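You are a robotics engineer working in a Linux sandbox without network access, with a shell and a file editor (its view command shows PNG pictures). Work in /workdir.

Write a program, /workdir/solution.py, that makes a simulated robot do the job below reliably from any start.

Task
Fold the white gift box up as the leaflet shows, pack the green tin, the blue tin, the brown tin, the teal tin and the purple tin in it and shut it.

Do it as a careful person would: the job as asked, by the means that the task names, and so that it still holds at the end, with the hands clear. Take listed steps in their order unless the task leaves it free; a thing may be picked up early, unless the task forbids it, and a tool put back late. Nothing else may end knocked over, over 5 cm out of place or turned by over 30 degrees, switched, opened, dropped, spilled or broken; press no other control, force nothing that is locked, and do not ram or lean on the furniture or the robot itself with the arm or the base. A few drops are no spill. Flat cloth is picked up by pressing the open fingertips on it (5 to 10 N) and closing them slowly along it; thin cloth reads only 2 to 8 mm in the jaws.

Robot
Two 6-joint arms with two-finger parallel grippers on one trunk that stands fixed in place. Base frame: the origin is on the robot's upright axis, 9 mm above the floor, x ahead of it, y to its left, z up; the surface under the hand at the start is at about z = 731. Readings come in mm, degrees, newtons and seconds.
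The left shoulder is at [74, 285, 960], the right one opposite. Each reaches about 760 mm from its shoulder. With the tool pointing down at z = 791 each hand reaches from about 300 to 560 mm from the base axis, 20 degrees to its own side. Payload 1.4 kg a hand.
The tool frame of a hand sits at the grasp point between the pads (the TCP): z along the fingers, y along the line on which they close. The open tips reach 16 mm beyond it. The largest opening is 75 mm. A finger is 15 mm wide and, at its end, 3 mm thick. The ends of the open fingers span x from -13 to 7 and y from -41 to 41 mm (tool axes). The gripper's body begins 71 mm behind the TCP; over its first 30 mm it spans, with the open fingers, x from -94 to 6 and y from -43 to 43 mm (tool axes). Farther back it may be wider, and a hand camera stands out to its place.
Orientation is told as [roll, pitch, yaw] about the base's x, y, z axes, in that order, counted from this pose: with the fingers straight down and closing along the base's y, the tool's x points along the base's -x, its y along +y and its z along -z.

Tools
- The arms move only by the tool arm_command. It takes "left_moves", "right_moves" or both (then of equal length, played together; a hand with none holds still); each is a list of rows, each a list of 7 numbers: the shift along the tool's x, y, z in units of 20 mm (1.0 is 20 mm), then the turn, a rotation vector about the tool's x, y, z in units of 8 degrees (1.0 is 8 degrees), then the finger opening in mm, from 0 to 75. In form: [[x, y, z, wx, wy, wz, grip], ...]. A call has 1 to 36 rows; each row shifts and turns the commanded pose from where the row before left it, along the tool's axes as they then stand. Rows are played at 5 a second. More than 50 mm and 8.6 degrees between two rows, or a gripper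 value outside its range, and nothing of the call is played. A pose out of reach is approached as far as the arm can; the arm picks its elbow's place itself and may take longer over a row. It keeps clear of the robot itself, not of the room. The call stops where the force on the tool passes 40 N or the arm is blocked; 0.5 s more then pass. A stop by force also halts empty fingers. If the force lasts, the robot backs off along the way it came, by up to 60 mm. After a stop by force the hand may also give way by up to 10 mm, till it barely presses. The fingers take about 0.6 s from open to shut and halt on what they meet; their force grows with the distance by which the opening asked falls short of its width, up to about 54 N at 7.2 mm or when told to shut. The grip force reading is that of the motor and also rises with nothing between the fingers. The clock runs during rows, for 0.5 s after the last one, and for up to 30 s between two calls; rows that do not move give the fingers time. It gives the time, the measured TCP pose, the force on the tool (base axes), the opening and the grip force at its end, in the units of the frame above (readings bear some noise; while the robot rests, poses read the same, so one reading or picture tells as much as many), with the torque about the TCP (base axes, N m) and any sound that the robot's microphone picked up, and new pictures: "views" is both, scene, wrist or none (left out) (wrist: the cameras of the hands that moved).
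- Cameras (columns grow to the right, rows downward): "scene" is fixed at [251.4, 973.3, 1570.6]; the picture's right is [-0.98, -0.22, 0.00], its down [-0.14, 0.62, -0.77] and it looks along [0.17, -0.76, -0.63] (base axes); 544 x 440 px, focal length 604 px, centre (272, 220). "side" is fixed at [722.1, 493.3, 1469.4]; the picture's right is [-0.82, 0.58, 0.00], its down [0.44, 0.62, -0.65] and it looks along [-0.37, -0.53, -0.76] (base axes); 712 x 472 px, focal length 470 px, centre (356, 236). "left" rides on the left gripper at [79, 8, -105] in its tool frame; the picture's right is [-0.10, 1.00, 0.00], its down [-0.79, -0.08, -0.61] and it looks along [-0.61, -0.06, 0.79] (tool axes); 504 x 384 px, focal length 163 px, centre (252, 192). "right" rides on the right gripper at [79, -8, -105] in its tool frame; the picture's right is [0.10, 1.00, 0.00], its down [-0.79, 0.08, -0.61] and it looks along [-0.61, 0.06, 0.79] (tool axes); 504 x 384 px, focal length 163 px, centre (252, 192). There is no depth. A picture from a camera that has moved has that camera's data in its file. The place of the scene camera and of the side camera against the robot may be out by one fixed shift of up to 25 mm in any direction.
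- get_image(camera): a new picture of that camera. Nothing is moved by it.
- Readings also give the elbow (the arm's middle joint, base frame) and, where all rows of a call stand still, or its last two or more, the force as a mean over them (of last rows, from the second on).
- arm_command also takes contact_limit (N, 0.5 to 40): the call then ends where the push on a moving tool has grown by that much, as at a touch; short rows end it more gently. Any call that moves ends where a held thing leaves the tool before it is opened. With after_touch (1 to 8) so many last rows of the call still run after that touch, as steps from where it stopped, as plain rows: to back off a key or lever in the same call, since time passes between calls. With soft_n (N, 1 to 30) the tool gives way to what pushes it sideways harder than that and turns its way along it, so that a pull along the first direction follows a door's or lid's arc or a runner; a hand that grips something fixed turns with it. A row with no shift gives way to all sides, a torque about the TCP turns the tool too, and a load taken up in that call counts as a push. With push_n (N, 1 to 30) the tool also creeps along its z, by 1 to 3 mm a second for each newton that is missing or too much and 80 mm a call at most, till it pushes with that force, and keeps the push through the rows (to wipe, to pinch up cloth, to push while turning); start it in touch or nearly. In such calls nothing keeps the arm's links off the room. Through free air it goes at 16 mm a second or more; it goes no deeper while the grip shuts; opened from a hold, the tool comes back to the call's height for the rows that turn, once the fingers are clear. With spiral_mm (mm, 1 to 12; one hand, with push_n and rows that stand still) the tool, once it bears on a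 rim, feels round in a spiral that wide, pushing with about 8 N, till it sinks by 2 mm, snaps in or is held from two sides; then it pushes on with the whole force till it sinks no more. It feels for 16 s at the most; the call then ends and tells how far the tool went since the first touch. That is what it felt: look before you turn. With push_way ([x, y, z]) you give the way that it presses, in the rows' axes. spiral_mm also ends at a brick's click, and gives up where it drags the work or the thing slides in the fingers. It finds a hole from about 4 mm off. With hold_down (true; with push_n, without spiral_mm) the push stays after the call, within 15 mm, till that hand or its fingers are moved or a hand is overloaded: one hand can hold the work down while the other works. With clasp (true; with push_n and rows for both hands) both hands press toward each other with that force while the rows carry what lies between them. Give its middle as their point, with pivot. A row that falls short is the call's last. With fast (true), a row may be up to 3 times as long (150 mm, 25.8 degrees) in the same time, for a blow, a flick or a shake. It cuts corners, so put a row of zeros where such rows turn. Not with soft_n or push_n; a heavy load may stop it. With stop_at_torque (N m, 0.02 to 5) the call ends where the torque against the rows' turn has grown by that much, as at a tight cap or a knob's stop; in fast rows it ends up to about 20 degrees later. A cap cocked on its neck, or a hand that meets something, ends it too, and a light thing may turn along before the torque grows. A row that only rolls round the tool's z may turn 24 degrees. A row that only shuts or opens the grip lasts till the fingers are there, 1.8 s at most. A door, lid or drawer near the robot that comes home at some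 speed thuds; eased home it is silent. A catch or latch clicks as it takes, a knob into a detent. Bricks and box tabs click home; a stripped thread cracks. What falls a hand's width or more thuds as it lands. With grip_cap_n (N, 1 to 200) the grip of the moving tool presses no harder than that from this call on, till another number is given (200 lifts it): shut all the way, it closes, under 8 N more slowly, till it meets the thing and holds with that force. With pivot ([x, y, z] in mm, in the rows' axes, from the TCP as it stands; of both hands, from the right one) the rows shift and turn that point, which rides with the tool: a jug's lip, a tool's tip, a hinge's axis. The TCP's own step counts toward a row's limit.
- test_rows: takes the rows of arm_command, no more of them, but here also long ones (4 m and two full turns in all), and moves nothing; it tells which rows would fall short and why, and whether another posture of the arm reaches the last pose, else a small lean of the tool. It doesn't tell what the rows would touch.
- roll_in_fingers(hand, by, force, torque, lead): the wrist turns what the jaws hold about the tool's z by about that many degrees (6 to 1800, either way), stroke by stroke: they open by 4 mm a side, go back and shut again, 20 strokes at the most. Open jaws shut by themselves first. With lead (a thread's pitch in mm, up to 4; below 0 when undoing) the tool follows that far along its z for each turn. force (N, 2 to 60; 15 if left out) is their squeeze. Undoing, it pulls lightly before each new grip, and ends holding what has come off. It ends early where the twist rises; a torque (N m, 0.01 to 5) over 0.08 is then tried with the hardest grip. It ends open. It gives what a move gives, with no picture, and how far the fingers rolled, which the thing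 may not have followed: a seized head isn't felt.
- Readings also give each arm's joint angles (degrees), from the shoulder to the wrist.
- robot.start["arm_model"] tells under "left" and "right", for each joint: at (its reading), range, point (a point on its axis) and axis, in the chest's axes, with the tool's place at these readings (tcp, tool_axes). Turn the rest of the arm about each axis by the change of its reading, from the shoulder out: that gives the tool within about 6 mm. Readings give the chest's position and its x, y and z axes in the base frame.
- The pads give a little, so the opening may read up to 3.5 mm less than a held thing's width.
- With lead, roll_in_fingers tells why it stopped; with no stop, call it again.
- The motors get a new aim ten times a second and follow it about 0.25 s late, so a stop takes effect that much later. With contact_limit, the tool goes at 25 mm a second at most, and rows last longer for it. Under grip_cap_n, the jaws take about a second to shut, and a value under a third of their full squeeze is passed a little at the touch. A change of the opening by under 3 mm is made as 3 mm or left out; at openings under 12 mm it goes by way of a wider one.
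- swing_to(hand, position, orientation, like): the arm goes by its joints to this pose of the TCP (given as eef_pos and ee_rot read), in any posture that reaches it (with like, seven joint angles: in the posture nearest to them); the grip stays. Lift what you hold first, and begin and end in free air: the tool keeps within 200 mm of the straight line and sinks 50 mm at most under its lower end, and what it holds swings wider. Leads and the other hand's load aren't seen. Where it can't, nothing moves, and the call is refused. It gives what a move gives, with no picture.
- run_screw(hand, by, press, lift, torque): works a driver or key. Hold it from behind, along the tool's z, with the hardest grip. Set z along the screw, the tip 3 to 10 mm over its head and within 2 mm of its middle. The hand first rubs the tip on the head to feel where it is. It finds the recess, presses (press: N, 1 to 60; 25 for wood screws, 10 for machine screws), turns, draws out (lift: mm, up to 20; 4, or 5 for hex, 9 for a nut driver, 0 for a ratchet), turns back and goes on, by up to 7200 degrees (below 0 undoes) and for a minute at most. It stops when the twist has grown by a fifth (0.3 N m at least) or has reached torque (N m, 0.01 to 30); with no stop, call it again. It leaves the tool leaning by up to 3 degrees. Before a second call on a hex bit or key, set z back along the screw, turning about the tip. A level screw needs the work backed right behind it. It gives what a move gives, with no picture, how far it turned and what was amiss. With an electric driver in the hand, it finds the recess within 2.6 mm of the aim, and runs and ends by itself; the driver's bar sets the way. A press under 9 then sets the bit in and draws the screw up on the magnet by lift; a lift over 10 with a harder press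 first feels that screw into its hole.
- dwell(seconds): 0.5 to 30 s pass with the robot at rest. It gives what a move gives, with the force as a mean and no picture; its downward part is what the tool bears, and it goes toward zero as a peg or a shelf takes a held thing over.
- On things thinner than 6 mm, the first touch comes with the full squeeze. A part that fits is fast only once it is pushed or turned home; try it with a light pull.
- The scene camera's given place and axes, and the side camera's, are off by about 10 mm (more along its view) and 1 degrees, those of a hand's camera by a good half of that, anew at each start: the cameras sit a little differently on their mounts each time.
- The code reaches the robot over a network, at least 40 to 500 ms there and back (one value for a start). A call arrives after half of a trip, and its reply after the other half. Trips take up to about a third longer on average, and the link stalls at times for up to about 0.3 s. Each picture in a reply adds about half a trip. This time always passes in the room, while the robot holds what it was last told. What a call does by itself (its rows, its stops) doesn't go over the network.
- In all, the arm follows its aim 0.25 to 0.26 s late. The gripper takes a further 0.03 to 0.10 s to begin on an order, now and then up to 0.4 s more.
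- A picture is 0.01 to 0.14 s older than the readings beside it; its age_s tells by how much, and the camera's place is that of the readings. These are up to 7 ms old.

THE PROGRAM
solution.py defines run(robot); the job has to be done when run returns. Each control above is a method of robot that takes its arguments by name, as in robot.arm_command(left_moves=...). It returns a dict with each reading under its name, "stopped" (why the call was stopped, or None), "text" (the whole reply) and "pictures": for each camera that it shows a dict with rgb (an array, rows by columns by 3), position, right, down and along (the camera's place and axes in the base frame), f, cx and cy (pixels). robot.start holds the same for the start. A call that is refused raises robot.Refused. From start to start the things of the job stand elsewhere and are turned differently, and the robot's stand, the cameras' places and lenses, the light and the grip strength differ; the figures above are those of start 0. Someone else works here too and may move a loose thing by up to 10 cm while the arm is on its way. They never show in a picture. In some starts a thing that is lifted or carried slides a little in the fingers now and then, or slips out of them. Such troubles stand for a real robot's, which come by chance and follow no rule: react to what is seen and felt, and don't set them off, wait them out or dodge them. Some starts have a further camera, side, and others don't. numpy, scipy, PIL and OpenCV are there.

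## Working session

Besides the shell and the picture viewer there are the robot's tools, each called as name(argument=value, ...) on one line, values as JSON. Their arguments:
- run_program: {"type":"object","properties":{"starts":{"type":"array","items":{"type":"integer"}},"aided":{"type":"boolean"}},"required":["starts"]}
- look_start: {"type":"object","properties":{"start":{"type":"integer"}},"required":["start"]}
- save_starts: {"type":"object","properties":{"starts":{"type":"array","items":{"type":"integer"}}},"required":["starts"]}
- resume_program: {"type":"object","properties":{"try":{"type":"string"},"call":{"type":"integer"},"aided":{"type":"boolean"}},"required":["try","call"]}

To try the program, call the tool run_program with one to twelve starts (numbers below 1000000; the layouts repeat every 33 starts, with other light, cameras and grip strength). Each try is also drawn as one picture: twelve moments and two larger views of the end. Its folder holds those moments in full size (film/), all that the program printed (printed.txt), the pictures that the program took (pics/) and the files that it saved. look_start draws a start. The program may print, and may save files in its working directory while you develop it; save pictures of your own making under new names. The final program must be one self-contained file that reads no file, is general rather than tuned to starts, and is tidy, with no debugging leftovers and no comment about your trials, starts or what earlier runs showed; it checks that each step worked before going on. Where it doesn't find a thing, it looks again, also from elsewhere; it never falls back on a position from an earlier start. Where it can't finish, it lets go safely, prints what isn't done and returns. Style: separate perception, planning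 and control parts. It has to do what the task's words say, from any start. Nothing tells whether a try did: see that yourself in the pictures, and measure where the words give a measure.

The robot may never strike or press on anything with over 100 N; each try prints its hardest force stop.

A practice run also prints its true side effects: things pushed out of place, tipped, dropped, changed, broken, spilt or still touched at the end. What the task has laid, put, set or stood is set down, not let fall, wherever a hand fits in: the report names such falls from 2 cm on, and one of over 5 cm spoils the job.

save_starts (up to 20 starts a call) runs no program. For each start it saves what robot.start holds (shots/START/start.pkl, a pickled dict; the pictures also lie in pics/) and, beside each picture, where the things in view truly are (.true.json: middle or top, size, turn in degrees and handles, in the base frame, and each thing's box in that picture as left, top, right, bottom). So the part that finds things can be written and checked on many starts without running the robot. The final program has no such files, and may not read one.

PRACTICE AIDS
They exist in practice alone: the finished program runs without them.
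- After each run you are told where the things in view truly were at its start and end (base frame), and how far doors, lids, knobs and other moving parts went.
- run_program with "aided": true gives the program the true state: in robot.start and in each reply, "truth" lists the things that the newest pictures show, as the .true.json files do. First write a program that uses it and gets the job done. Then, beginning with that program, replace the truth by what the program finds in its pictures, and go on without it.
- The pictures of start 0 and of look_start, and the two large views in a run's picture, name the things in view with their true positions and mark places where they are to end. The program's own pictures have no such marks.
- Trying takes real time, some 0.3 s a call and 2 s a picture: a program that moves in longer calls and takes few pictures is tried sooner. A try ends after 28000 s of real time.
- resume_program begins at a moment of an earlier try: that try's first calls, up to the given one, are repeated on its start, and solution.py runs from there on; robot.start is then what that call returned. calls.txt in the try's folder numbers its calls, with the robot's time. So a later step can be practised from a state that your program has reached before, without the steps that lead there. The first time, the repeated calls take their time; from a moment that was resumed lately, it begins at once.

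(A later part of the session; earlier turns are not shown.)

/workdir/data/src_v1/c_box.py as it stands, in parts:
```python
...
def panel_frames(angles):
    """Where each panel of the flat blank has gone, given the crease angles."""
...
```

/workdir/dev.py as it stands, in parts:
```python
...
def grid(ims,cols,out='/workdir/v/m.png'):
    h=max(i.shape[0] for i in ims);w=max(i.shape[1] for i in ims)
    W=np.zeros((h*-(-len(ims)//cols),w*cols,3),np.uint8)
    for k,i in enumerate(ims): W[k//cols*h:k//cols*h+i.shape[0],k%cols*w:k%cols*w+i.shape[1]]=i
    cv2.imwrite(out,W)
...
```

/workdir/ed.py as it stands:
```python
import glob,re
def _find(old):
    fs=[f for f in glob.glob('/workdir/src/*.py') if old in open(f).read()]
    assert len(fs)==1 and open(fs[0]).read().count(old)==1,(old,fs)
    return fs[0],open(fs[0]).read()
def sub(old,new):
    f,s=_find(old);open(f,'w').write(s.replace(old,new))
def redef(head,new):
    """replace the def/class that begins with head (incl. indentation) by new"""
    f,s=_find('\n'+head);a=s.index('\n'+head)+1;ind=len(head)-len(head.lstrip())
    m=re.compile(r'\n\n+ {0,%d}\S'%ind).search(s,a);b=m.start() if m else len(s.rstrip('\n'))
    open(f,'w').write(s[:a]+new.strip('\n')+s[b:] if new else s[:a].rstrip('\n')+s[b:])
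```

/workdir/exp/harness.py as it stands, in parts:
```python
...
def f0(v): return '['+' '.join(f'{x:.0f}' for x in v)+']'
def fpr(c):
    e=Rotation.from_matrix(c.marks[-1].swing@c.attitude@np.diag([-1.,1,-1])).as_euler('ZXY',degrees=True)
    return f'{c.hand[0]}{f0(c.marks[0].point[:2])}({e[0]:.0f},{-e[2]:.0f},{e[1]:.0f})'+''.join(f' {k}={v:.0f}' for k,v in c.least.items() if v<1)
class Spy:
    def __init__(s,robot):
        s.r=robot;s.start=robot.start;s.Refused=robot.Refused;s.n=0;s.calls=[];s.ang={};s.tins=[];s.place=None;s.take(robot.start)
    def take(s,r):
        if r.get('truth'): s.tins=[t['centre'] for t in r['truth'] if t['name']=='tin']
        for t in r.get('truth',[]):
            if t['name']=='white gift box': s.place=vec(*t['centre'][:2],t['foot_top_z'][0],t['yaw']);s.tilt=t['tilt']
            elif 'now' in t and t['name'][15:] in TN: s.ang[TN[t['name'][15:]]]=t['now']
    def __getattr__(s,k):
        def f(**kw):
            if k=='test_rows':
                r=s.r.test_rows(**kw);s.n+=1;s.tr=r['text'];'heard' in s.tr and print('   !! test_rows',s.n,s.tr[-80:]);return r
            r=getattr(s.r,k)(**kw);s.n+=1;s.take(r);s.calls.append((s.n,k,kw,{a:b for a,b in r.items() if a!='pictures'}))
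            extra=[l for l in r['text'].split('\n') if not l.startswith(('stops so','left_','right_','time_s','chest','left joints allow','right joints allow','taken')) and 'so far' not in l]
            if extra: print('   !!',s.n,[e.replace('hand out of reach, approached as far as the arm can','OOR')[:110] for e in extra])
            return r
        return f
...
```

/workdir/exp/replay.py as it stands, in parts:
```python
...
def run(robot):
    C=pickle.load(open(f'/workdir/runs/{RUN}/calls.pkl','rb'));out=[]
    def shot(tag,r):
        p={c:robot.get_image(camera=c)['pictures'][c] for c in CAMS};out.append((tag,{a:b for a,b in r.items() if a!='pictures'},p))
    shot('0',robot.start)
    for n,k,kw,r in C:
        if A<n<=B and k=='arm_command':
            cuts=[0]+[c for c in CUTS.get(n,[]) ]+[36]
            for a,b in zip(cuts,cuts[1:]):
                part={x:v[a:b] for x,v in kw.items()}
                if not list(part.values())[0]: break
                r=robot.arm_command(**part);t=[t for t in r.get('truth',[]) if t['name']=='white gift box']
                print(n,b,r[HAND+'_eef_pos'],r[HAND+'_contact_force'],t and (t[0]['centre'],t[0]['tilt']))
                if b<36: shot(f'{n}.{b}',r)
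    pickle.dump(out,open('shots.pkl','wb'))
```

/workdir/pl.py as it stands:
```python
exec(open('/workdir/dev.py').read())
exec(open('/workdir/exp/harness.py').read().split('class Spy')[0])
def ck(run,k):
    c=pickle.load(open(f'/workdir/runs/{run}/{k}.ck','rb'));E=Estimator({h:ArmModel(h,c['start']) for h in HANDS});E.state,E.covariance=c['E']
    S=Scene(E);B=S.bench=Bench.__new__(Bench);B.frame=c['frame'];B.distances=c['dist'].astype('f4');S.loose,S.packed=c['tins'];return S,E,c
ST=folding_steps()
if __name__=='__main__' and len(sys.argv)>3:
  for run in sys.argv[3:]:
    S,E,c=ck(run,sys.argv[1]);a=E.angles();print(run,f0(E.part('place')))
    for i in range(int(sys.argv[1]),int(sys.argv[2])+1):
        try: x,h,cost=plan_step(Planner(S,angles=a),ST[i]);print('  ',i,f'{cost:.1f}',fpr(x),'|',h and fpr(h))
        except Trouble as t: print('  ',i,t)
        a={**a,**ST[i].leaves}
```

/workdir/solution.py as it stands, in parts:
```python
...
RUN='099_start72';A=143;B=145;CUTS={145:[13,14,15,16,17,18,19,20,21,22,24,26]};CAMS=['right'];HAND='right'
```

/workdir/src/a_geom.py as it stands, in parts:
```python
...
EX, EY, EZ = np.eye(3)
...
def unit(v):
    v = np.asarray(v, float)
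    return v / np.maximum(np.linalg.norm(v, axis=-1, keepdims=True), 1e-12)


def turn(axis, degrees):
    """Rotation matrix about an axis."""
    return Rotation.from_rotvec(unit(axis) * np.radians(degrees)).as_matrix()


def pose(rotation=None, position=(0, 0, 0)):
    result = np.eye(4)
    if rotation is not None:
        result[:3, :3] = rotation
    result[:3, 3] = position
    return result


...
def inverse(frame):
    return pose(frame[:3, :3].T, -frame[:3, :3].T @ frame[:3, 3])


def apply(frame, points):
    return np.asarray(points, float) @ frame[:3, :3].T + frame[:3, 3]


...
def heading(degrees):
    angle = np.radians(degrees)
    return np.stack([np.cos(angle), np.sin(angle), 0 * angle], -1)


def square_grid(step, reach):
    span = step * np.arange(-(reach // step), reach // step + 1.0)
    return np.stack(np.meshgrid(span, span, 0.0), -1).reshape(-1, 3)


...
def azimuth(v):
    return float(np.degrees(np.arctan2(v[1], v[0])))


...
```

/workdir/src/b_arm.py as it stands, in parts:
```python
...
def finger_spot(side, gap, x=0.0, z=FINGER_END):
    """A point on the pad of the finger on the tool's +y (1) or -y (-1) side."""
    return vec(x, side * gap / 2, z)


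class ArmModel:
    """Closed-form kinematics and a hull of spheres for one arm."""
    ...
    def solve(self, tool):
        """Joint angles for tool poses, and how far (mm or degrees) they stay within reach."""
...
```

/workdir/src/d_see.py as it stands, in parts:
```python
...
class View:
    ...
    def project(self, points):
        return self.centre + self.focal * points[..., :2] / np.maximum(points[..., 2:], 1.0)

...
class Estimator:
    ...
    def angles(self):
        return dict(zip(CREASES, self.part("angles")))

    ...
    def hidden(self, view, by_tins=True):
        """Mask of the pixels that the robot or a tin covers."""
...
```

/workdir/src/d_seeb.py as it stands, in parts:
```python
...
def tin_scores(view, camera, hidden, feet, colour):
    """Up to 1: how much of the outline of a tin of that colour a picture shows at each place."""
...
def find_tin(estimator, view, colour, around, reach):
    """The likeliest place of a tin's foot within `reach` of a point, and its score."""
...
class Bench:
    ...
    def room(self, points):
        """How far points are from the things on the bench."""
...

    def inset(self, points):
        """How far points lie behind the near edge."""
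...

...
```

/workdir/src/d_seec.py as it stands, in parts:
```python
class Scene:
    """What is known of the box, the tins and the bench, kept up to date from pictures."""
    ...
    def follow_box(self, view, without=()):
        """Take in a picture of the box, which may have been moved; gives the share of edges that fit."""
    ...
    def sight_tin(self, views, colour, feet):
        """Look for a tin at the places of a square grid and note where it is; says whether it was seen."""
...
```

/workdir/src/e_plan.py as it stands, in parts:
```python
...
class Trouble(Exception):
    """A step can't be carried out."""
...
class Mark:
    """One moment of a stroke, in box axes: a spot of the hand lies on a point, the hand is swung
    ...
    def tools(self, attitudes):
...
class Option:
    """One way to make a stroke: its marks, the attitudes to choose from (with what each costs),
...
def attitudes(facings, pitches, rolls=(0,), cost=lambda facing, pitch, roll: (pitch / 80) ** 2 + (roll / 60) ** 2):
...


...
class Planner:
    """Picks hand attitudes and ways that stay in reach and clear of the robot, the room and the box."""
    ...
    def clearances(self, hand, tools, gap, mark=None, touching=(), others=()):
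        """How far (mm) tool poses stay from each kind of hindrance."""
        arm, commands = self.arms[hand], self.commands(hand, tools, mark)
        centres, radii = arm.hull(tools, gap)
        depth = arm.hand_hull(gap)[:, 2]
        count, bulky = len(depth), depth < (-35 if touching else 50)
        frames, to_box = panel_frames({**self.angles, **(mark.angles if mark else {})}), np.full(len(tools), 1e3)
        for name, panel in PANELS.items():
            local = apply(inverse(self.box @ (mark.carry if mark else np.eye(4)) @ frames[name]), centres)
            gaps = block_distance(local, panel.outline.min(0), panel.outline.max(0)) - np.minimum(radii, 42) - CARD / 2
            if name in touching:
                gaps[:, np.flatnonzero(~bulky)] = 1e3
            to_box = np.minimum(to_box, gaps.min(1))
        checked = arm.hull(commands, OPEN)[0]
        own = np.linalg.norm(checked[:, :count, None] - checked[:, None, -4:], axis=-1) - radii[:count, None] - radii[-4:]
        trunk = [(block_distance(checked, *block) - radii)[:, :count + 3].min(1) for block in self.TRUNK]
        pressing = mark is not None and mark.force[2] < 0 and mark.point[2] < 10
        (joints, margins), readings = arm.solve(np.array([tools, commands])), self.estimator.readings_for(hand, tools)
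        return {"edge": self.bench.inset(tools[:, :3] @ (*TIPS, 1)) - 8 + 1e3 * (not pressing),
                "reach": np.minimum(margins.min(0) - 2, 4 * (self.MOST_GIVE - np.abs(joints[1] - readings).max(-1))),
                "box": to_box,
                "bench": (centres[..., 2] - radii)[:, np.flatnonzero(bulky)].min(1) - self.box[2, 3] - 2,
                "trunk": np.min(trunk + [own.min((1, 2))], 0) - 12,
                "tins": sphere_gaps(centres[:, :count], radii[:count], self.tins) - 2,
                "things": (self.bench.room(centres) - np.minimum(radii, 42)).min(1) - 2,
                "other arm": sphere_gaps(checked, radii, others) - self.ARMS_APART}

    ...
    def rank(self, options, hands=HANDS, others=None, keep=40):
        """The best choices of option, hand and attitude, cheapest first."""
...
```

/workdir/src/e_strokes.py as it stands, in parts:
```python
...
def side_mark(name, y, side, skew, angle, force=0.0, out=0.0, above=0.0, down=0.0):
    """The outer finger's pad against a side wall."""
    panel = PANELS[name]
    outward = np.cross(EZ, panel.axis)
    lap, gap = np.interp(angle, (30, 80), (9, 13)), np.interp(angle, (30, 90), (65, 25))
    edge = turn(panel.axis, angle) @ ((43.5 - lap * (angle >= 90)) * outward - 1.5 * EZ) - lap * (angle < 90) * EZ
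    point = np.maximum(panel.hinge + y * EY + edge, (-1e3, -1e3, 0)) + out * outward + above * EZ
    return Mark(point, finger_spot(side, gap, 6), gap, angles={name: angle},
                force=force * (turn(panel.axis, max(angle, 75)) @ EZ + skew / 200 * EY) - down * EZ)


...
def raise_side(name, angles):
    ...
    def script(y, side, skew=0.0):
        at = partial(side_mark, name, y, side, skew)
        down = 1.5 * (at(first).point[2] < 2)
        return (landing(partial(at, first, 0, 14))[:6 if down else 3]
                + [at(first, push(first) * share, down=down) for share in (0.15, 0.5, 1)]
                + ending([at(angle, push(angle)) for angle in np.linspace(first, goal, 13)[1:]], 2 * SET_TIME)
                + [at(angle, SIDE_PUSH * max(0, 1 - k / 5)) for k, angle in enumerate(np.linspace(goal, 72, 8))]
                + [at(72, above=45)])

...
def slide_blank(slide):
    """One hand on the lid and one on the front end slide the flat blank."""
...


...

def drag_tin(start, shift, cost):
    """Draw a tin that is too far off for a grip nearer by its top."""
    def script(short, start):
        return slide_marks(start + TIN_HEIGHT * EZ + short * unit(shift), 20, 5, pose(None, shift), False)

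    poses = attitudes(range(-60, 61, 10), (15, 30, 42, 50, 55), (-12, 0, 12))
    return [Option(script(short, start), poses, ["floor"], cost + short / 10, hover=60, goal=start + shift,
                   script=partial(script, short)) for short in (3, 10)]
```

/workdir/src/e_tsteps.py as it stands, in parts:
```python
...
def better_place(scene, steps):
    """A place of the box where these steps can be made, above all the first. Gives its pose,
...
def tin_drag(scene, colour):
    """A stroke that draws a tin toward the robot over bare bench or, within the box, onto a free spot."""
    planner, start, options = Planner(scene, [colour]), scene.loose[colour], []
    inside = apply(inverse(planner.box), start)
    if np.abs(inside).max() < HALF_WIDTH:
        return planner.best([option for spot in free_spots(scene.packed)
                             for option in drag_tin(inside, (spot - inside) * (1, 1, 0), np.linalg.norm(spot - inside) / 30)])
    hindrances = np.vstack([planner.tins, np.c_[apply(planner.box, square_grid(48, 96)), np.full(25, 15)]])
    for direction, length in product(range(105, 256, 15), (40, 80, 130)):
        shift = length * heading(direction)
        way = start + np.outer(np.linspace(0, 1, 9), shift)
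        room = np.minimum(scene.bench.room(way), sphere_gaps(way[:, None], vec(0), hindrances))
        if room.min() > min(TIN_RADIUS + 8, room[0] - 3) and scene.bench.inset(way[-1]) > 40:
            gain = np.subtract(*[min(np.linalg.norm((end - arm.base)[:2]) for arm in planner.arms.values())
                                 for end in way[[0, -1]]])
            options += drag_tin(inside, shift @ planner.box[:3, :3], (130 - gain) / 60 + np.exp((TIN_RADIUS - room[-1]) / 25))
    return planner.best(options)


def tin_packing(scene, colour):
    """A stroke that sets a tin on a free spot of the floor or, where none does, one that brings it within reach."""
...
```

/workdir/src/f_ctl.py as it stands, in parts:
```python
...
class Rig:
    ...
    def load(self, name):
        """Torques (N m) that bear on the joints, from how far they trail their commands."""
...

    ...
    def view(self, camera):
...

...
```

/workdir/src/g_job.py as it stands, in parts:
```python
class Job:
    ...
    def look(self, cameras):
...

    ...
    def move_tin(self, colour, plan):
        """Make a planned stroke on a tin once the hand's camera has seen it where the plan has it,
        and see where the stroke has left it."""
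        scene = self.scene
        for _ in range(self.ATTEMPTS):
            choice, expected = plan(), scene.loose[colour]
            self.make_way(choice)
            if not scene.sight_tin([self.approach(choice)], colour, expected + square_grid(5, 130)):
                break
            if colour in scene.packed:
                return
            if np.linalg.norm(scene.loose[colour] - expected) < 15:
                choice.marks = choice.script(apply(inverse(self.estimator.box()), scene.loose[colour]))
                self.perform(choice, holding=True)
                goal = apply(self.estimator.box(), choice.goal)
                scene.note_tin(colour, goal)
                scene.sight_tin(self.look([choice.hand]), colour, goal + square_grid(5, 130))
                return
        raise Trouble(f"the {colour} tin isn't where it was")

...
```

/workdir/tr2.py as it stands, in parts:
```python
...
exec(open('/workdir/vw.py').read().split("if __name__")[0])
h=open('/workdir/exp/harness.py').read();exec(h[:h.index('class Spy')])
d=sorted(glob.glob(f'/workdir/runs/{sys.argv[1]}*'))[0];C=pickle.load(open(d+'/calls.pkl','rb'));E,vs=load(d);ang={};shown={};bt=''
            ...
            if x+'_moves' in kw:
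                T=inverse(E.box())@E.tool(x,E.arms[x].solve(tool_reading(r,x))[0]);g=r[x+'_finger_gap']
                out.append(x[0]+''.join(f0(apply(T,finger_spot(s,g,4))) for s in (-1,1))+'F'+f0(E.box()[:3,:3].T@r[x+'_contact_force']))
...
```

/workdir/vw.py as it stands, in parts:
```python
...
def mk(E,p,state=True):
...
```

```bash
cd /workdir && python3 - <<'E'
exec(open('/workdir/ed.py').read())
sub('''self.bench.inset(tools[:, :3] @ (*TIPS, 1)) - 8 + 1e3 * (not pressing)''','''self.bench.inset(tools[:, :3] @ (*(mark.spot if mark else TIPS), 1)) - 5 + 1e3 * (not pressing)''')
sub('''                force=force * (turn(panel.axis, max(angle, 75)) @ EZ + skew / 200 * EY) - down * EZ)''',
'''                force=force * (way + skew / 200 * EY) - down * EZ)''')
sub('''    return Mark(point, finger_spot(side, gap, 6), gap, angles={name: angle},
''','''    way = turn(panel.axis, np.interp(angle, (75, 105, 145), (75, 125, 149))) @ EZ
    return Mark(point, finger_spot(side, gap, 6), gap, angles={name: angle},
''')
sub('''                + [at(angle, SIDE_PUSH * max(0, 1 - k / 5)) for k, angle in enumerate(np.linspace(goal, 72, 8))]
                + [at(72, above=45)])''','''                + [at(*row) for row in np.linspace((goal, SIDE_PUSH), (110, 0), 6)]
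                + [at(100, above=above) for above in (10, 25, 50)])''')
E
for s in 74 75 81 68 86; do echo == $s; sed -n '/^18 pack/,/^19 /p' runs/099_start$s/printed.txt | cut -c1-260 | head -24; done
```

```text
== 74
18 pack #684
  tins br[575 -360]e15 bl[449 -381]e15 te[730 -374]e19 gr[333 -190]e13 pu[786 -262]e17
    r[-82 -220](45,-0,0) #687 [-46 -44 3]
     green packed [-47 -41 3] e13
    r[38 -409](15,15,0) #713 [-46 48 3]
     blue packed [-46 48 3] e9
    r[160 -385](-0,15,0) #735 [0 2 3]
     brown packed [4 5 3] e12
packing the purple tin: the purple tin isn't where it was
   !! 772 ['stopped in row 18 (right hand): the force on the tool passed its limit at 48 N (the readings are from after th']
    r[307 -391](-10,50,0) #770 [193 -365 -0]
packing the teal tin: stopped in row 18 (right hand): the force on the tool passed its limit at 48 N (the readings are from after the stop); the commanded pose is now the measured one
    r[314 -392](-50,50,12) #783 [187 -354 0]
     teal  [310 -392 0] e18
    r[302 -390](-50,50,12) #789 [184 -360 0]
     teal  [275 -388 0] e20
    r[281 -378](95,42,0) #795 [46 -44 3]
     teal packed [46 -44 3] e23
packing the purple tin: the purple tin isn't where it was
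packing the purple tin: the purple tin isn't where it was
packing the purple tin: the purple tin isn't where it was
packing the purple tin: the purple tin isn't where it was
packing the purple tin: the purple tin isn't where it was
packing the purple tin: the purple tin isn't where it was
== 75
18 pack #817
  tins br[559 -169]e5 bl[488 -86]e3 gr[330 -99]e2 te[697 -92]e10 pu[703 20]e6
    r[-72 -161](75,-0,0) #820 [-46 -44 3]
     green packed [-44 -44 3] e9
    r[83 -147](105,15,0) #846 [-46 48 3]
     blue packed [-45 45 3] e12
    r[162 -238](-15,15,0) #868 [46 -44 3]
     brown packed [43 -43 3] e6
    r[297 -153](-0,50,0) #894 [177 -192 -4]
     teal  [177 -192 -4] e128
   !! 905 ['stopped in row 20 (right hand): the force on the tool passed its limit at 58 N (the readings are from after th']
    r[294 -149](10,50,0) #903 [171 -181 -4]
packing the teal tin: stopped in row 20 (right hand): the force on the tool passed its limit at 58 N (the readings are from after the stop); the commanded pose is now the measured one
packing the purple tin: the purple tin isn't where it was
    r[288 -157](-20,50,12) #933 [187 -216 -0]
     teal  [187 -216 -0] e122
packing the teal tin: the teal tin isn't where it was
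packing the purple tin: the purple tin isn't where it was
    r[280 -155](40,42,-12) #963 [170 -188 -0]
     teal  [164 -185 0] e6
    r[164 -186](-0,15,0) #969 [0 2 3]
     teal packed [0 3 3] e7
packing the purple tin: the purple tin isn't where it was
packing the purple tin: the purple tin isn't where it was
== 81
18 pack #775
  tins br[721 -230]e5 pu[656 -45]e4 bl[483 -168]e5 gr[362 -188]e7 te[587 -107]e5
    r[-49 -206](45,-0,0) #778 [-46 -44 3]
     green packed [-46 -44 3] e12
    r[73 -194](30,15,0) #806 [-46 48 3]
     blue packed [-48 46 3] e12
    r[181 -147](-15,30,0) #832 [46 -44 3]
     teal packed [42 -42 3] e12
    r[256 -79](30,42,0) #858 [0 2 3]
     purple packed [-0 2 3] e10
    r[304 -274](-10,50,0) #886 [187 -234 -5]
     brown  [315 -276 -5] e1
    r[303 -274](-10,50,0) #892 [192 -235 -5]
     brown  [317 -277 -5] e2
    r[303 -274](-10,50,0) #898 [193 -236 -5]
     brown  [316 -277 -5] e1
    r[304 -274](-10,50,0) #904 [192 -236 -5]
     brown  [316 -276 -5] e1
    r[305 -274](-10,50,0) #910 [193 -235 -5]
     brown  [316 -276 -5] e1
    r[303 -274](-10,50,0) #916 [193 -235 -5]
     brown  [316 -276 -5] e1
    r[303 -274](-10,50,0) #922 [193 -235 -5]
     brown  [317 -275 -5] e2
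== 68
18 pack #807
  tins br[547 -142]e3 pu[561 -44]e2 te[639 -85]e15 gr[543 -261]e2 bl[232 -280]e3
    r[127 -187](45,15,0) #812 [-46 -44 3]
     brown packed [-49 -46 3] e5
    r[153 -92](15,30,0) #838 [-46 48 3]
     purple packed [-46 48 3] e11
    r[114 -304](90,15,0) #866 [0 2 3]
     green packed [1 1 3] e5
    r[-201 -303](140,-15,0) #894 [46 -44 3]
     blue packed [47 -42 3] e3
packing the teal tin: the teal tin isn't where it was
    r[227 -130](-20,30,12) #929 [99 -190 -0]
     teal  [124 -193 0] e4
    r[124 -191](30,30,0) #937 [46 48 3]
     teal packed [45 49 3] e5
  check #968 box[406 39 741 5] err[-1 1 -2 1] front ear+=79/90 front ear-=78/90 back=39/41 lid=15/13
19 shutting the lid #968
== 86
18 pack #654
  tins gr[404 -293]e7 br[294 -240]e6 pu[505 -240]e9 te[603 -349]e10 bl[216 -251]e6
    r[-118 -278](45,-0,0) #657 [-46 -44 3]
     brown packed [-46 -45 3] e6
    r[-8 -341](-45,-0,0) #675 [-46 48 3]
packing the green tin: there is nothing between the fingers
    r[97 -285](15,15,0) #692 [-46 48 3]
     purple packed [-46 48 3] e12
    r[-199 -288](125,-15,0) #714 [46 -44 3]
     blue packed [48 -40 3] e11
    r[38 -261](-0,15,0) #736 [0 2 3]
     green packed [-1 5 3] e9
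    r[191 -402](15,30,0) #754 [46 48 3]
     teal packed [43 51 3] e11
  check #779 box[397 39 742 1] err[1 -10 -4 -1] front ear+=79/90 front ear-=79/90 back=40/40 lid=12/11
19 shutting the lid #779
```

```bash
cd /workdir && sed -n '/^18 pack/,/^19 /p' runs/099_start81/printed.txt | cut -c1-160 | tail -12; python3 tr2.py 099_start81 884 892;  python3 - <<'E'
exec(open('/workdir/dev.py').read())
out=[]
for k in range(32):
    st=pickle.load(open(f'shots/{k}/start.pkl','rb'));T={}
    for f in glob.glob(f'shots/{k}/pics/*.true.json'):
        j=json.load(open(f));j=j['things'] if isinstance(j,dict) else j
        for t in j:
            if t['name']=='tin': T[tuple(t['centre'][:2])]=1
    A={h:ArmModel(h,st) for h in HANDS}
    d=sorted([min(np.linalg.norm(np.array(p)-a.base[:2]) for a in A.values()) for p in T])[::-1]
    out.append(f'{k}:'+','.join(f'{x:.0f}' for x in d if x>580))
print(*out);a=A['right'];print(a.base,a.shoulder,a.upper,a.fore,a.link,a.wrist,a.limits.tolist(),a.crank)
E
```

```text
    r[295 -273](30,42,-12) #943 [172 -265 -0]
     brown  [296 -274 0] e15
    r[290 -279](30,42,-12) #951 [166 -266 0]
     brown  [286 -276 0] e14
    r[278 -281](30,42,-12) #957 [156 -267 0]
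     brown  [276 -279 0] e11
    r[266 -284](40,42,-12) #963 [147 -270 0]
     brown  [220 -292 0] e11
    r[219 -296](30,30,0) #969 [46 48 3]
     brown packed [52 56 3] e13
  check #1000 box[395 25 739 3] err[-14 2 -2 0] front ear+=79/90 front ear-=78/90 back=28/29 lid=15/13
19 shutting the lid #1000
885 arm 26 r[303 -282 62][307 -262 61]F[-4 -0 -0] [409 23 742 3 0]
888 arm 35 r[177 -242 81][180 -222 81]F[-1 -1 -0] 
891 arm 12 r[311 -285 61][314 -265 61]F[-6 -0 0] 
0: 1:600 2:627 3:654,615 4:637 5:648 6:692,626 7:614,607 8:713,658 9:698,668 10:675,604 11:712,633 12: 13:592 14: 15:670,651 16:711,698 17:597 18:666,630 19:653 20: 21:630 22: 23: 24:650 25:708,626 26:613,609 27:689,671,597 28:708,594 29:703 30:707,650 31:654,626
[  60.1 -300.   960.1] 20.01798576322996 264.0284454372294 252.2263071132748 74.0483491867435 [ -43.9    0.  -166.3] [[-148.0, 173.0], [-88.0, 118.0], [2.0, 175.0], [-88.0, 88.0], [2.0, 178.0], [-118.0, 118.0]] 13.756353658244905
```

```bash
cd /workdir && cat > tv.py <<'E'
"""tv.py RUN colour n1 n2 .. : hand views after approach"""
exec(open('/workdir/vw.py').read().split("if __name__")[0])
ims=[]
for spec in sys.argv[1:]:
    run,col,a,b=spec.split(',');E,vs=load(run)
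    for p in vs:
        if int(a)<=p['n']<=int(b) and col in p['loose'] and col in p['doing'] and p['name'] in HANDS:
            v=mk(E,p);S=Scene(E);S.loose,S.packed=p['loose'],p['packed'];q=S.follow_box(v);pl,sc=find_tin(E,v,col,p['loose'][col],40)
            I=v.rgb[...,::-1].copy();H=E.hidden(v,False);I[cv2.Canny(H*255,1,2)>0]=(0,0,255)
            for u in v.project(apply(inverse(E.box()@v.in_box),pl+25*heading(np.arange(0,360,30))+26*EZ)): cv2.circle(I,tuple(int(x) for x in u),0,(0,255,0),-1)
            print(run,p['n'],p['name'],round(q,2),p['loose'][col],pl,round(float(sc),2));ims.append(I);break
grid(ims,2)
E
python3 tv.py 099_start74,purple,750,770 099_start75,purple,905,930 099_start68,teal,910,928 099_start86,green,670,680
```

```text
099_start74 761 right 0.0 [ 786.4 -262.1  738.7] [ 780.3 -254.4  738.7] 0.64
099_start75 922 right 0.0 [703.3  19.7 732.4] [697.   28.9 732.4] 0.65
099_start68 920 right 0.0 [639.2 -84.9 736.6] [649.2 -67.8 736.6] 0.57
099_start86 675 right 0.0 [ 404.4 -293.4  739.5] [ 392.7 -301.4  739.5] 0.98
```

View /workdir/v/m.png

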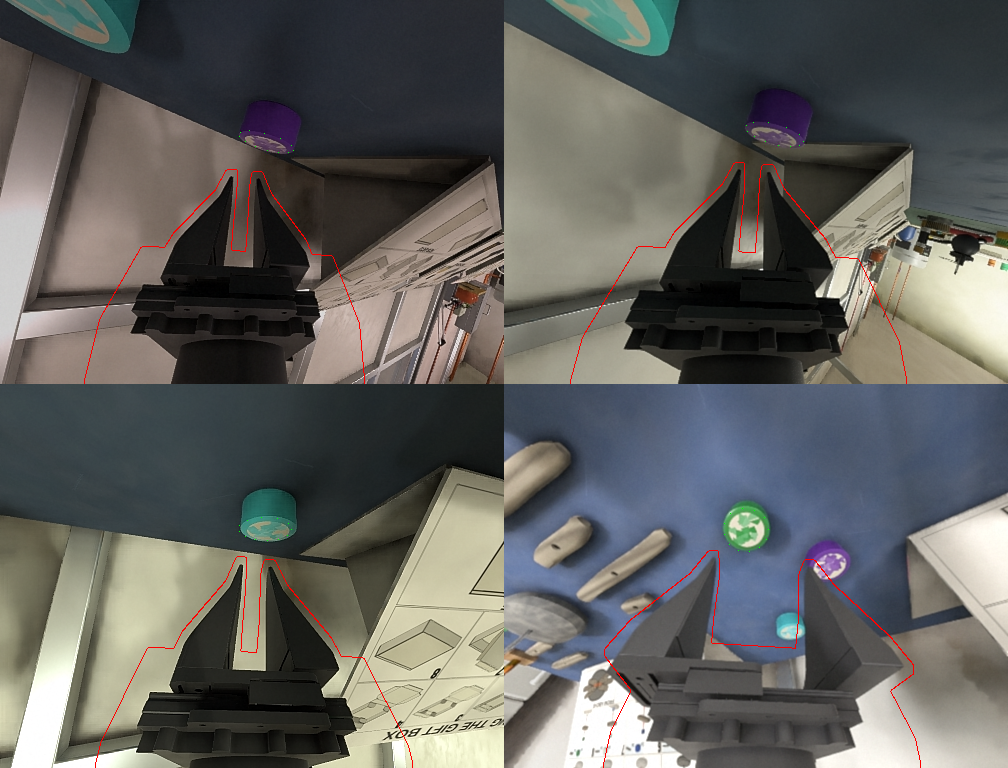

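```bash
cd /workdir && cat > t_z.py <<'E'
exec(open('/workdir/vw.py').read().split("if __name__")[0])
h=open('/workdir/exp/harness.py').read();exec(h[:h.index('class Spy')])
def ft(E,view,colour,around,reach):
    camera, hidden = E.box() @ view.in_box, E.hidden(view, False)
    ray=camera[:3,3]-around-13*EZ;ray/=ray[2]
    for step, extent in ((3, reach), (1, 5)):
        feet = (around + square_grid(step, extent)+np.arange(-5,6)[:,None,None]*step*ray).reshape(-1,3)
        scores = tin_scores(view, camera, hidden, feet, colour)
        around = feet[scores.argmax()]
    return np.average(feet, 0, np.exp((scores - scores.max()) / 0.02)), scores.max()
for run in sys.argv[1:]:
    E,vs=load(run);C=pickle.load(open(f'runs/{run}/calls.pkl','rb'));o=[]
    for i,p in enumerate(vs):
        m=re.match('packing the (\w+)',p['doing'])
        if m and p['name'] in HANDS and abs(vs[i-1]['n']-p['n'])>1 and m[1] in p['loose'] and len(o)<7:
            col=m[1];v=mk(E,p);S=Scene(E);S.loose,S.packed=p['loose'],p['packed'];q=S.follow_box(v);pl,sc=find_tin(E,v,col,p['loose'][col],40);p2,s2=ft(E,v,col,pl,12)
            g=[r[p['name']+'_finger_gap'] for n,k,kw,r in C if p['n']<n<p['n']+22 and k=='arm_command' and 43<r[p['name']+'_finger_gap']<53]
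            o.append(f"{col[:2]} {sc:.2f}>{s2:.2f} {f0(p2-pl)} g{g[:1]+g[-1:]}")
    print(run,*o,sep=' | ')
E
python3 t_z.py 099_start67 099_start68 099_start73 099_start74 099_start75 099_start80 099_start81 099_start86
```

```text
099_start67 | br 0.97>0.97 [-0 0 1] g[48.9, 48.9] | te 0.72>0.88 [-3 2 16] g[48.9, 48.9] | bl 0.93>0.93 [1 -5 6] g[48.3, 48.3] | gr 0.97>0.97 [-4 2 6] g[48.9, 48.9] | pu 0.92>0.92 [-1 -1 1] g[48.9, 48.9]
099_start68 | br 0.98>0.98 [-1 -2 3] g[49.0, 49.0] | pu 0.84>0.88 [-6 -2 6] g[48.6, 48.6] | gr 0.97>0.97 [0 -3 3] g[48.6, 48.6] | bl 0.95>0.96 [-1 -3 9] g[49.0, 49.0] | te 0.57>0.77 [23 4 -18] g[] | te 0.83>0.84 [-3 -0 2] g[48.3, 48.3] | te 0.93>0.93 [-3 0 2] g[48.3, 48.3]
099_start73 | gr 0.94>0.95 [-1 -3 4] g[48.2, 48.2] | bl 0.92>0.93 [-2 4 4] g[48.8, 48.8] | br 0.98>0.98 [0 2 -2] g[48.8, 48.8] | te 0.90>0.92 [-8 -2 5] g[48.2, 48.2] | pu 0.81>0.83 [-2 -4 3] g[48.5, 48.5] | pu 0.90>0.92 [-4 -5 5] g[48.5, 48.5] | pu 0.94>0.95 [-3 2 4] g[48.5, 48.5]
099_start74 | gr 0.88>0.90 [-3 -3 7] g[48.4, 48.4] | bl 0.92>0.92 [-1 -0 1] g[48.7, 48.7] | br 0.97>0.97 [6 0 -8] g[48.4, 48.4] | pu 0.64>0.70 [8 6 -4] g[] | te 0.84>0.84 [5 -1 -2] g[] | te 0.87>0.88 [-3 4 2] g[] | te 0.21>0.39 [-11 8 16] g[52.6, 52.6]
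099_start75 | gr 0.95>0.96 [-0 -3 6] g[48.1, 48.1] | bl 0.93>0.93 [2 -5 7] g[48.1, 48.1] | br 0.98>0.98 [-2 0 3] g[48.8, 48.8] | te 0.71>0.89 [-10 -2 5] g[] | te 0.23>0.37 [-19 -2 17] g[] | te 0.09>0.09 [0 0 -0] g[] | te 0.75>0.87 [-9 -3 5] g[]
099_start80 | br 0.98>0.98 [-1 -1 3] g[49.0, 49.0] | bl 0.96>0.96 [-1 1 3] g[48.6, 48.6] | pu 0.98>0.98 [-2 -0 4] g[49.0, 49.0] | gr 0.98>0.98 [-0 0 0] g[49.0, 49.0] | te 0.97>0.97 [-1 -1 2] g[49.0, 49.0]
099_start81 | gr 0.96>0.96 [-1 -2 3] g[48.5, 48.5] | bl 0.92>0.94 [-5 -4 7] g[48.8, 48.8] | te 0.95>0.95 [-5 1 4] g[48.5, 48.5] | pu 0.88>0.92 [-7 -5 6] g[48.1, 48.1] | br 0.96>0.96 [3 -0 -2] g[] | br 0.19>0.30 [34 -4 -9] g[] | br 0.97>0.97 [3 -0 -2] g[]
099_start86 | br 0.97>0.97 [0 0 -0] g[49.0, 49.0] | gr 0.98>0.98 [-1 1 3] g[43.9, 43.9] | pu 0.97>0.97 [-3 -1 4] g[48.8, 48.8] | bl 0.73>0.84 [-1 -3 15] g[48.8, 48.8] | gr 0.96>0.96 [0 0 -0] g[48.4, 48.4] | te 0.97>0.97 [-4 -1 4] g[49.0, 49.0]/workdir/t_z.py:14: SyntaxWarning: invalid escape sequence '\w'
  m=re.match('packing the (\w+)',p['doing'])
```

```bash
cd /workdir && python3 - <<'E'
exec(open('/workdir/ed.py').read())
redef('def drag_tin(','''
def drag_tin(start, shift, cost):
    """Reach over a tin with the shut fingers and draw it along by its far rim."""
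    def script(lean, beyond, start):
        def at(along, height, stride=10):
            return Mark(start + (along - TIN_RADIUS) * unit(shift) + height * EZ, (-3, 0, FINGER_END), 0, stride=stride)

        end = np.linalg.norm(shift) - 6 - lean / 5
        return [at(-beyond, 42).but(then="settle"), at(-beyond, 20, 5), at(4 - beyond, 12, 3), at(end, 12), at(end - 8, 16),
                at(end - 8, 75, 20)]

    return [Option(script(lean, beyond, start),
                   attitudes([azimuth(shift) + 90 * side], (0, -12, 12), [-side * lean], lambda _, pitch, __: abs(pitch) / 30),
                   ["floor"], cost + (lean / 62) ** 4 + (15 - beyond) / 6, goal=start + shift, script=partial(script, lean, beyond))
            for lean, beyond, side in product((0, 20, 40, 50, 56, 62), (15, 9, 3, -5), (1, -1)) if beyond > 5 or lean > 50]
''')
sub('product(range(105, 256, 15), (40, 80, 130))','product(range(110, 251, 10), (45, 90))')
sub('(130 - gain) / 60','(90 - gain) / 40')
sub('''                scene.sight_tin(self.look([choice.hand]), colour, goal + square_grid(5, 130))
                return
        raise Trouble(f"the {colour} tin isn't where it was")''','''                if scene.sight_tin(self.look([choice.hand]), colour, goal + square_grid(5, 130)):
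                    return
                break
        raise Trouble(f"the {colour} tin isn't where it should be")''')
E
cat > t_hook.py <<'E'
exec(open('/workdir/pl.py').read().split("if __name__")[0])
for run,col in (('099_start74','purple'),('099_start74','teal'),('099_start75','purple'),('099_start75','teal'),('099_start81','brown'),('099_start68','teal')):
    S,E,c=ck(run,18);S.loose={k:v for k,v in S.loose.items() if np.linalg.norm(v[:2]-(60,-300))>=np.linalg.norm(S.loose[col][:2]-(60,-300))};t=time.time()
    try:
        x=tin_packing(S,col);T=x.tools[1];print(run,col,f0(S.loose[col]),f'{np.linalg.norm(S.loose[col][:2]-(60,-300)):.0f} {x.cost:.1f}',x.script.args,f0(x.goal-apply(inverse(E.box()),S.loose[col])),f0(100*T[:3,2]),f0(E.arms[x.hand].solve(T)[0]),{k:round(v) for k,v in x.least.items() if v<20},f'{time.time()-t:.1f}s')
    except Trouble as e: print(run,col,e)
E
python3 t_hook.py; cat src/a_geom.py | sed -n 1,30p
```

```text
099_start74 purple no hand can get there
099_start74 teal no hand can get there
099_start75 purple no hand can get there
099_start75 teal no hand can get there
099_start81 brown no hand can get there
099_start68 teal [639 -85 737] 618 0.7 (0,) [-267 102 8] [67 6 -74] [23 65 64 11 102 13] {'box': 4} 0.8s
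import re
from contextlib import suppress
from functools import partial
from itertools import accumulate, compress, product
from types import SimpleNamespace

import cv2
import numpy as np
from scipy import ndimage
from scipy.spatial.distance import cdist
from scipy.spatial.transform import Rotation

HANDS = ("left", "right")
EX, EY, EZ = np.eye(3)


# ---------------------------------------------------------------------------
# Geometry
# ---------------------------------------------------------------------------

def vec(*values):
    return np.array(values, float)


def unit(v):
    v = np.asarray(v, float)
    return v / np.maximum(np.linalg.norm(v, axis=-1, keepdims=True), 1e-12)


def turn(axis, degrees):
```

```bash
cd /workdir && sed -i 's/\[-side \* lean\]/[side * lean]/' src/e_strokes.py && python3 t_hook.py; cat > t_bp.py <<'E'
exec(open('/workdir/pl.py').read().split("if __name__")[0])
S,E,c=ck(sys.argv[1],int(sys.argv[2]));k=int(sys.argv[2])
_sc=step_cost;_bm=box_move
def step_cost(p,s):
    r=_sc(p,s)
    if s is ST[k]: print('\n',f0([*p.box[:2,3],azimuth(p.box[:3,0])]),end=' ')
    print(f'{r:.1f}',end=' ');return r
def box_move(p,g):
    try: r=_bm(p,g);print(f'move {r[2]:.1f}',end='');return r
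    except Trouble as t: print('nomove',end='');raise
try: r=better_place(S,[s for s in ST[k:] if s.suits==ST[k].suits]);print('\n=>',f0([*r[0][:2,3],azimuth(r[0][:3,0])]),r[1])
except Trouble as t: print(t)
E
python3 t_bp.py 099_start77 0
```

```text
099_start74 purple [786 -262 739] 727 2.9 (62, 9) [-84 -32 0] [83 30 -47] [3 92 29 -2 75 -98] {'reach': 3, 'bench': 8} 1.5s
099_start74 teal [730 -374 739] 674 0.5 (50, 15) [-89 14 0] [75 -13 -64] [-10 78 48 3 90 90] {'reach': 19} 3.9s
099_start75 purple [703 20 732] 718 2.5 (62, 15) [-89 -15 0] [87 15 -47] [26 91 33 -5 104 98] {'reach': 4, 'box': 19, 'bench': 5} 2.7s
099_start75 teal [697 -92 732] 670 0.5 (50, 15) [-85 -31 0] [72 26 -64] [22 78 50 2 91 -89] {} 4.1s
099_start81 brown [721 -230 734] 665 0.9 (50, 15) [-90 5 0] [77 -0 -64] [11 79 48 4 99 -83] {'reach': 18} 3.1s
099_start68 teal [639 -85 737] 618 0.7 (0,) [-267 102 8] [67 6 -74] [23 65 64 11 102 13] {'box': 4} 0.8s

 [318 174 23] 14.0 14.0 14.0 14.0 14.0 14.0 14.0 14.0 14.0 14.0 14.0 14.0 14.0 nomove
 [358 49 15] 14.0 14.0 14.0 14.0 14.0 14.0 14.0 14.0 14.0 14.0 14.0 14.0 14.0 nomove
 [318 124 15] 14.0 14.0 14.0 14.0 14.0 14.0 14.0 14.0 14.0 14.0 14.0 14.0 14.0 nomove
 [378 74 23] 14.0 14.0 14.0 14.0 14.0 14.0 14.0 14.0 14.0 14.0 14.0 14.0 14.0 nomove
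 [338 174 31] 14.0 14.0 14.0 14.0 14.0 14.0 14.0 14.0 14.0 14.0 14.0 14.0 14.0 nomove
 [298 49 7] 14.0 14.0 14.0 14.0 14.0 14.0 14.0 14.0 14.0 14.0 14.0 14.0 14.0 nomove
 [418 99 31] 14.0 14.0 14.0 14.0 14.0 14.0 14.0 14.0 14.0 14.0 14.0 14.0 14.0 nomove
 [338 24 7] 14.0 2.5 1.2 1.7 14.0 0.5 0.8 0.6 6.3 1.0 0.4 1.1 0.0 nomove
 [358 124 23] 14.0 14.0 14.0 14.0 14.0 14.0 14.0 14.0 14.0 14.0 14.0 14.0 14.0 nomove
 [358 -1 23] 14.0 14.0 14.0 14.0 14.0 14.0 14.0 14.0 14.0 14.0 14.0 14.0 14.0 nomove
 [278 174 15] 14.0 14.0 14.0 14.0 14.0 14.0 14.0 14.0 14.0 14.0 14.0 14.0 14.0 nomove
 [298 99 23] 14.0 14.0 14.0 14.0 14.0 14.0 14.0 14.0 14.0 14.0 14.0 14.0 14.0 nomove
 [378 149 31] 14.0 14.0 14.0 14.0 14.0 14.0 14.0 14.0 14.0 14.0 14.0 14.0 14.0 nomove
 [298 224 23] 14.0 14.0 14.0 14.0 14.0 14.0 14.0 14.0 14.0 14.0 14.0 14.0 14.0 nomove
 [378 49 31] 14.0 14.0 14.0 14.0 14.0 14.0 14.0 14.0 14.0 14.0 14.0 14.0 14.0 nomove
 [318 149 39] 14.0 14.0 14.0 14.0 14.0 14.0 14.0 14.0 14.0 14.0 14.0 14.0 14.0 nomove
 [278 99 7] 14.0 14.0 14.0 14.0 14.0 14.0 14.0 14.0 14.0 14.0 14.0 14.0 14.0 nomove
 [318 24 23] 14.0 14.0 14.0 14.0 14.0 14.0 14.0 14.0 14.0 14.0 14.0 14.0 14.0 nomove
 [418 74 31] 14.0 14.0 14.0 14.0 14.0 14.0 14.0 14.0 14.0 14.0 14.0 14.0 14.0 nomove
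 [338 199 31] 14.0 14.0 14.0 14.0 14.0 14.0 14.0 14.0 14.0 14.0 14.0 14.0 14.0 nomove
 [298 24 7] 14.0 14.0 14.0 14.0 14.0 14.0 14.0 14.0 14.0 14.0 14.0 14.0 14.0 nomove
 [338 74 15] 14.0 14.0 14.0 14.0 14.0 14.0 14.0 14.0 14.0 14.0 14.0 14.0 14.0 nomove
 [258 149 7] 14.0 14.0 14.0 14.0 14.0 14.0 14.0 14.0 14.0 14.0 14.0 14.0 14.0 nomove
 [338 74 31] 14.0 14.0 14.0 14.0 14.0 14.0 14.0 14.0 14.0 14.0 14.0 14.0 14.0 nomove
 [318 249 31] 14.0 14.0 14.0 14.0 14.0 14.0 14.0 14.0 14.0 14.0 14.0 14.0 14.0 nomove
 [278 49 23] 14.0 14.0 14.0 14.0 14.0 14.0 14.0 14.0 14.0 14.0 14.0 14.0 14.0 nomove
 [278 174 31] 14.0 14.0 14.0 14.0 14.0 14.0 14.0 14.0 14.0 14.0 14.0 14.0 14.0 nomove
 [398 124 31] 14.0 14.0 14.0 14.0 14.0 14.0 14.0 14.0 14.0 14.0 14.0 14.0 14.0 nomove
 [278 74 -1] 14.0 14.0 14.0 14.0 14.0 14.0 14.0 14.0 14.0 14.0 14.0 14.0 14.0 nomove
 [338 -1 15] 14.0 14.0 14.0 14.0 14.0 14.0 14.0 14.0 14.0 14.0 14.0 14.0 14.0 nomove
 [358 24 39] 14.0 14.0 14.0 14.0 14.0 14.0 14.0 14.0 14.0 14.0 14.0 14.0 14.0 nomove
 [338 174 47] 14.0 14.0 14.0 14.0 14.0 14.0 14.0 14.0 14.0 14.0 14.0 14.0 14.0 nomove
 [318 -26 31] 14.0 14.0 14.0 14.0 14.0 14.0 14.0 14.0 14.0 14.0 14.0 14.0 14.0 nomove
 [338 149 23] 14.0 14.0 14.0 14.0 14.0 14.0 14.0 14.0 14.0 14.0 14.0 14.0 14.0 nomove
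 [258 224 15] 14.0 14.0 14.0 14.0 14.0 14.0 14.0 14.0 14.0 14.0 14.0 14.0 14.0 nomove
 [398 74 47] 14.0 14.0 14.0 14.0 14.0 14.0 14.0 14.0 14.0 14.0 14.0 14.0 14.0 nomove
 [378 49 23] 14.0 14.0 14.0 14.0 14.0 14.0 14.0 14.0 14.0 14.0 14.0 14.0 14.0 nomove
 [298 149 15] 14.0 14.0 14.0 14.0 14.0 14.0 14.0 14.0 14.0 14.0 14.0 14.0 14.0 nomove
 [318 -1 7] 14.0 14.0 14.0 14.0 14.0 14.0 14.0 14.0 14.0 14.0 14.0 14.0 14.0 nomove
 [338 124 39] 14.0 14.0 14.0 14.0 14.0 14.0 14.0 14.0 14.0 14.0 14.0 14.0 14.0 nomovethere is no better place for the box
```

```bash
cd /workdir && cat > t_plan.py <<'E'
"""t_plan.py RUN,ck[,x,y,yaw] ... : plan view"""
exec(open('/workdir/pl.py').read().split("if __name__")[0])
def planview(S,goals=(),tag=''):
    E=S.estimator;k=.5;P=lambda p:(int((650-p[1])*k),int((850-p[0])*k))
    yy,xx=np.meshgrid(650-np.arange(600)/k,850-np.arange(400)/k);pts=np.dstack([xx,yy,0*xx+E.box()[2,3]])
    I=np.full((400,600,3),230,np.uint8);I[S.bench.inset(pts)<0]=150;I[(xx<160)&(abs(yy)<450)]-=40;I[S.bench.room(pts)<1]=(90,90,200);I[S.bench.room(pts+100*EZ)<1]=(40,40,120)
    for B,col in [(E.box(),(0,0,0))]+[(g,(0,150,0)) for g in goals]:
        for n,F in panel_frames(E.angles()).items(): cv2.polylines(I,[np.array([P(p) for p in apply(B@F,PANELS[n].outline)])],True,col,1)
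    for c,p in S.loose.items(): cv2.circle(I,P(p),12,(200,0,0),1);cv2.putText(I,c[:2],(P(p)[0]-8,P(p)[1]+4),0,.4,(200,0,0))
    cv2.putText(I,tag,(3,14),0,.5,(0,0,0));return I
if __name__=='__main__':
    ims=[]
    for a in sys.argv[1:]:
        r,k,*g=a.split(',');S,E,c=ck(r,k);g=list(map(float,g));ims.append(planview(S,[pose(turn(EZ,g[2]),(*g[:2],0))] if g else [],r))
    grid(ims,2)
E
python3 t_plan.py 099_start77,0,378,24,15 099_start73,0,376,173,9 099_start72,0 099_start69,0; python3 - <<'E'
exec(open('/workdir/pl.py').read().split("if __name__")[0])
S,E,c=ck('099_start77',0);P=Planner(S,list(S.loose))
for g in ((278,198,47),(378,24,15)):
  for opts in slide_blank(inverse(P.box)@pose(turn(EZ,g[2]),(*g[:2],P.box[2,3]))):
    print(g,[(round(x.cost,1),fpr(x)) for x in P.rank(opts,keep=1)[:5]])
E
```

```text
(278, 198, 47) [(np.float64(0.0), 'l[0 -118](-0,-0,0)'), (np.float64(0.0), 'l[0 -50](-0,-0,0)'), (np.float64(0.0), 'l[0 -165](-0,-0,0)'), (np.float64(0.2), 'r[0 -165](-0,20,0)'), (np.float64(0.2), 'r[0 -118](15,20,0)')]
(278, 198, 47) []
(378, 24, 15) [(np.float64(0.0), 'l[0 -50](15,-0,0)'), (np.float64(0.2), 'r[0 -118](-0,20,0)'), (np.float64(0.2), 'r[0 -50](15,20,0)'), (np.float64(0.2), 'l[0 -118](-60,20,0)'), (np.float64(0.2), 'r[0 -165](-60,20,0)')]
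(378, 24, 15) []
```

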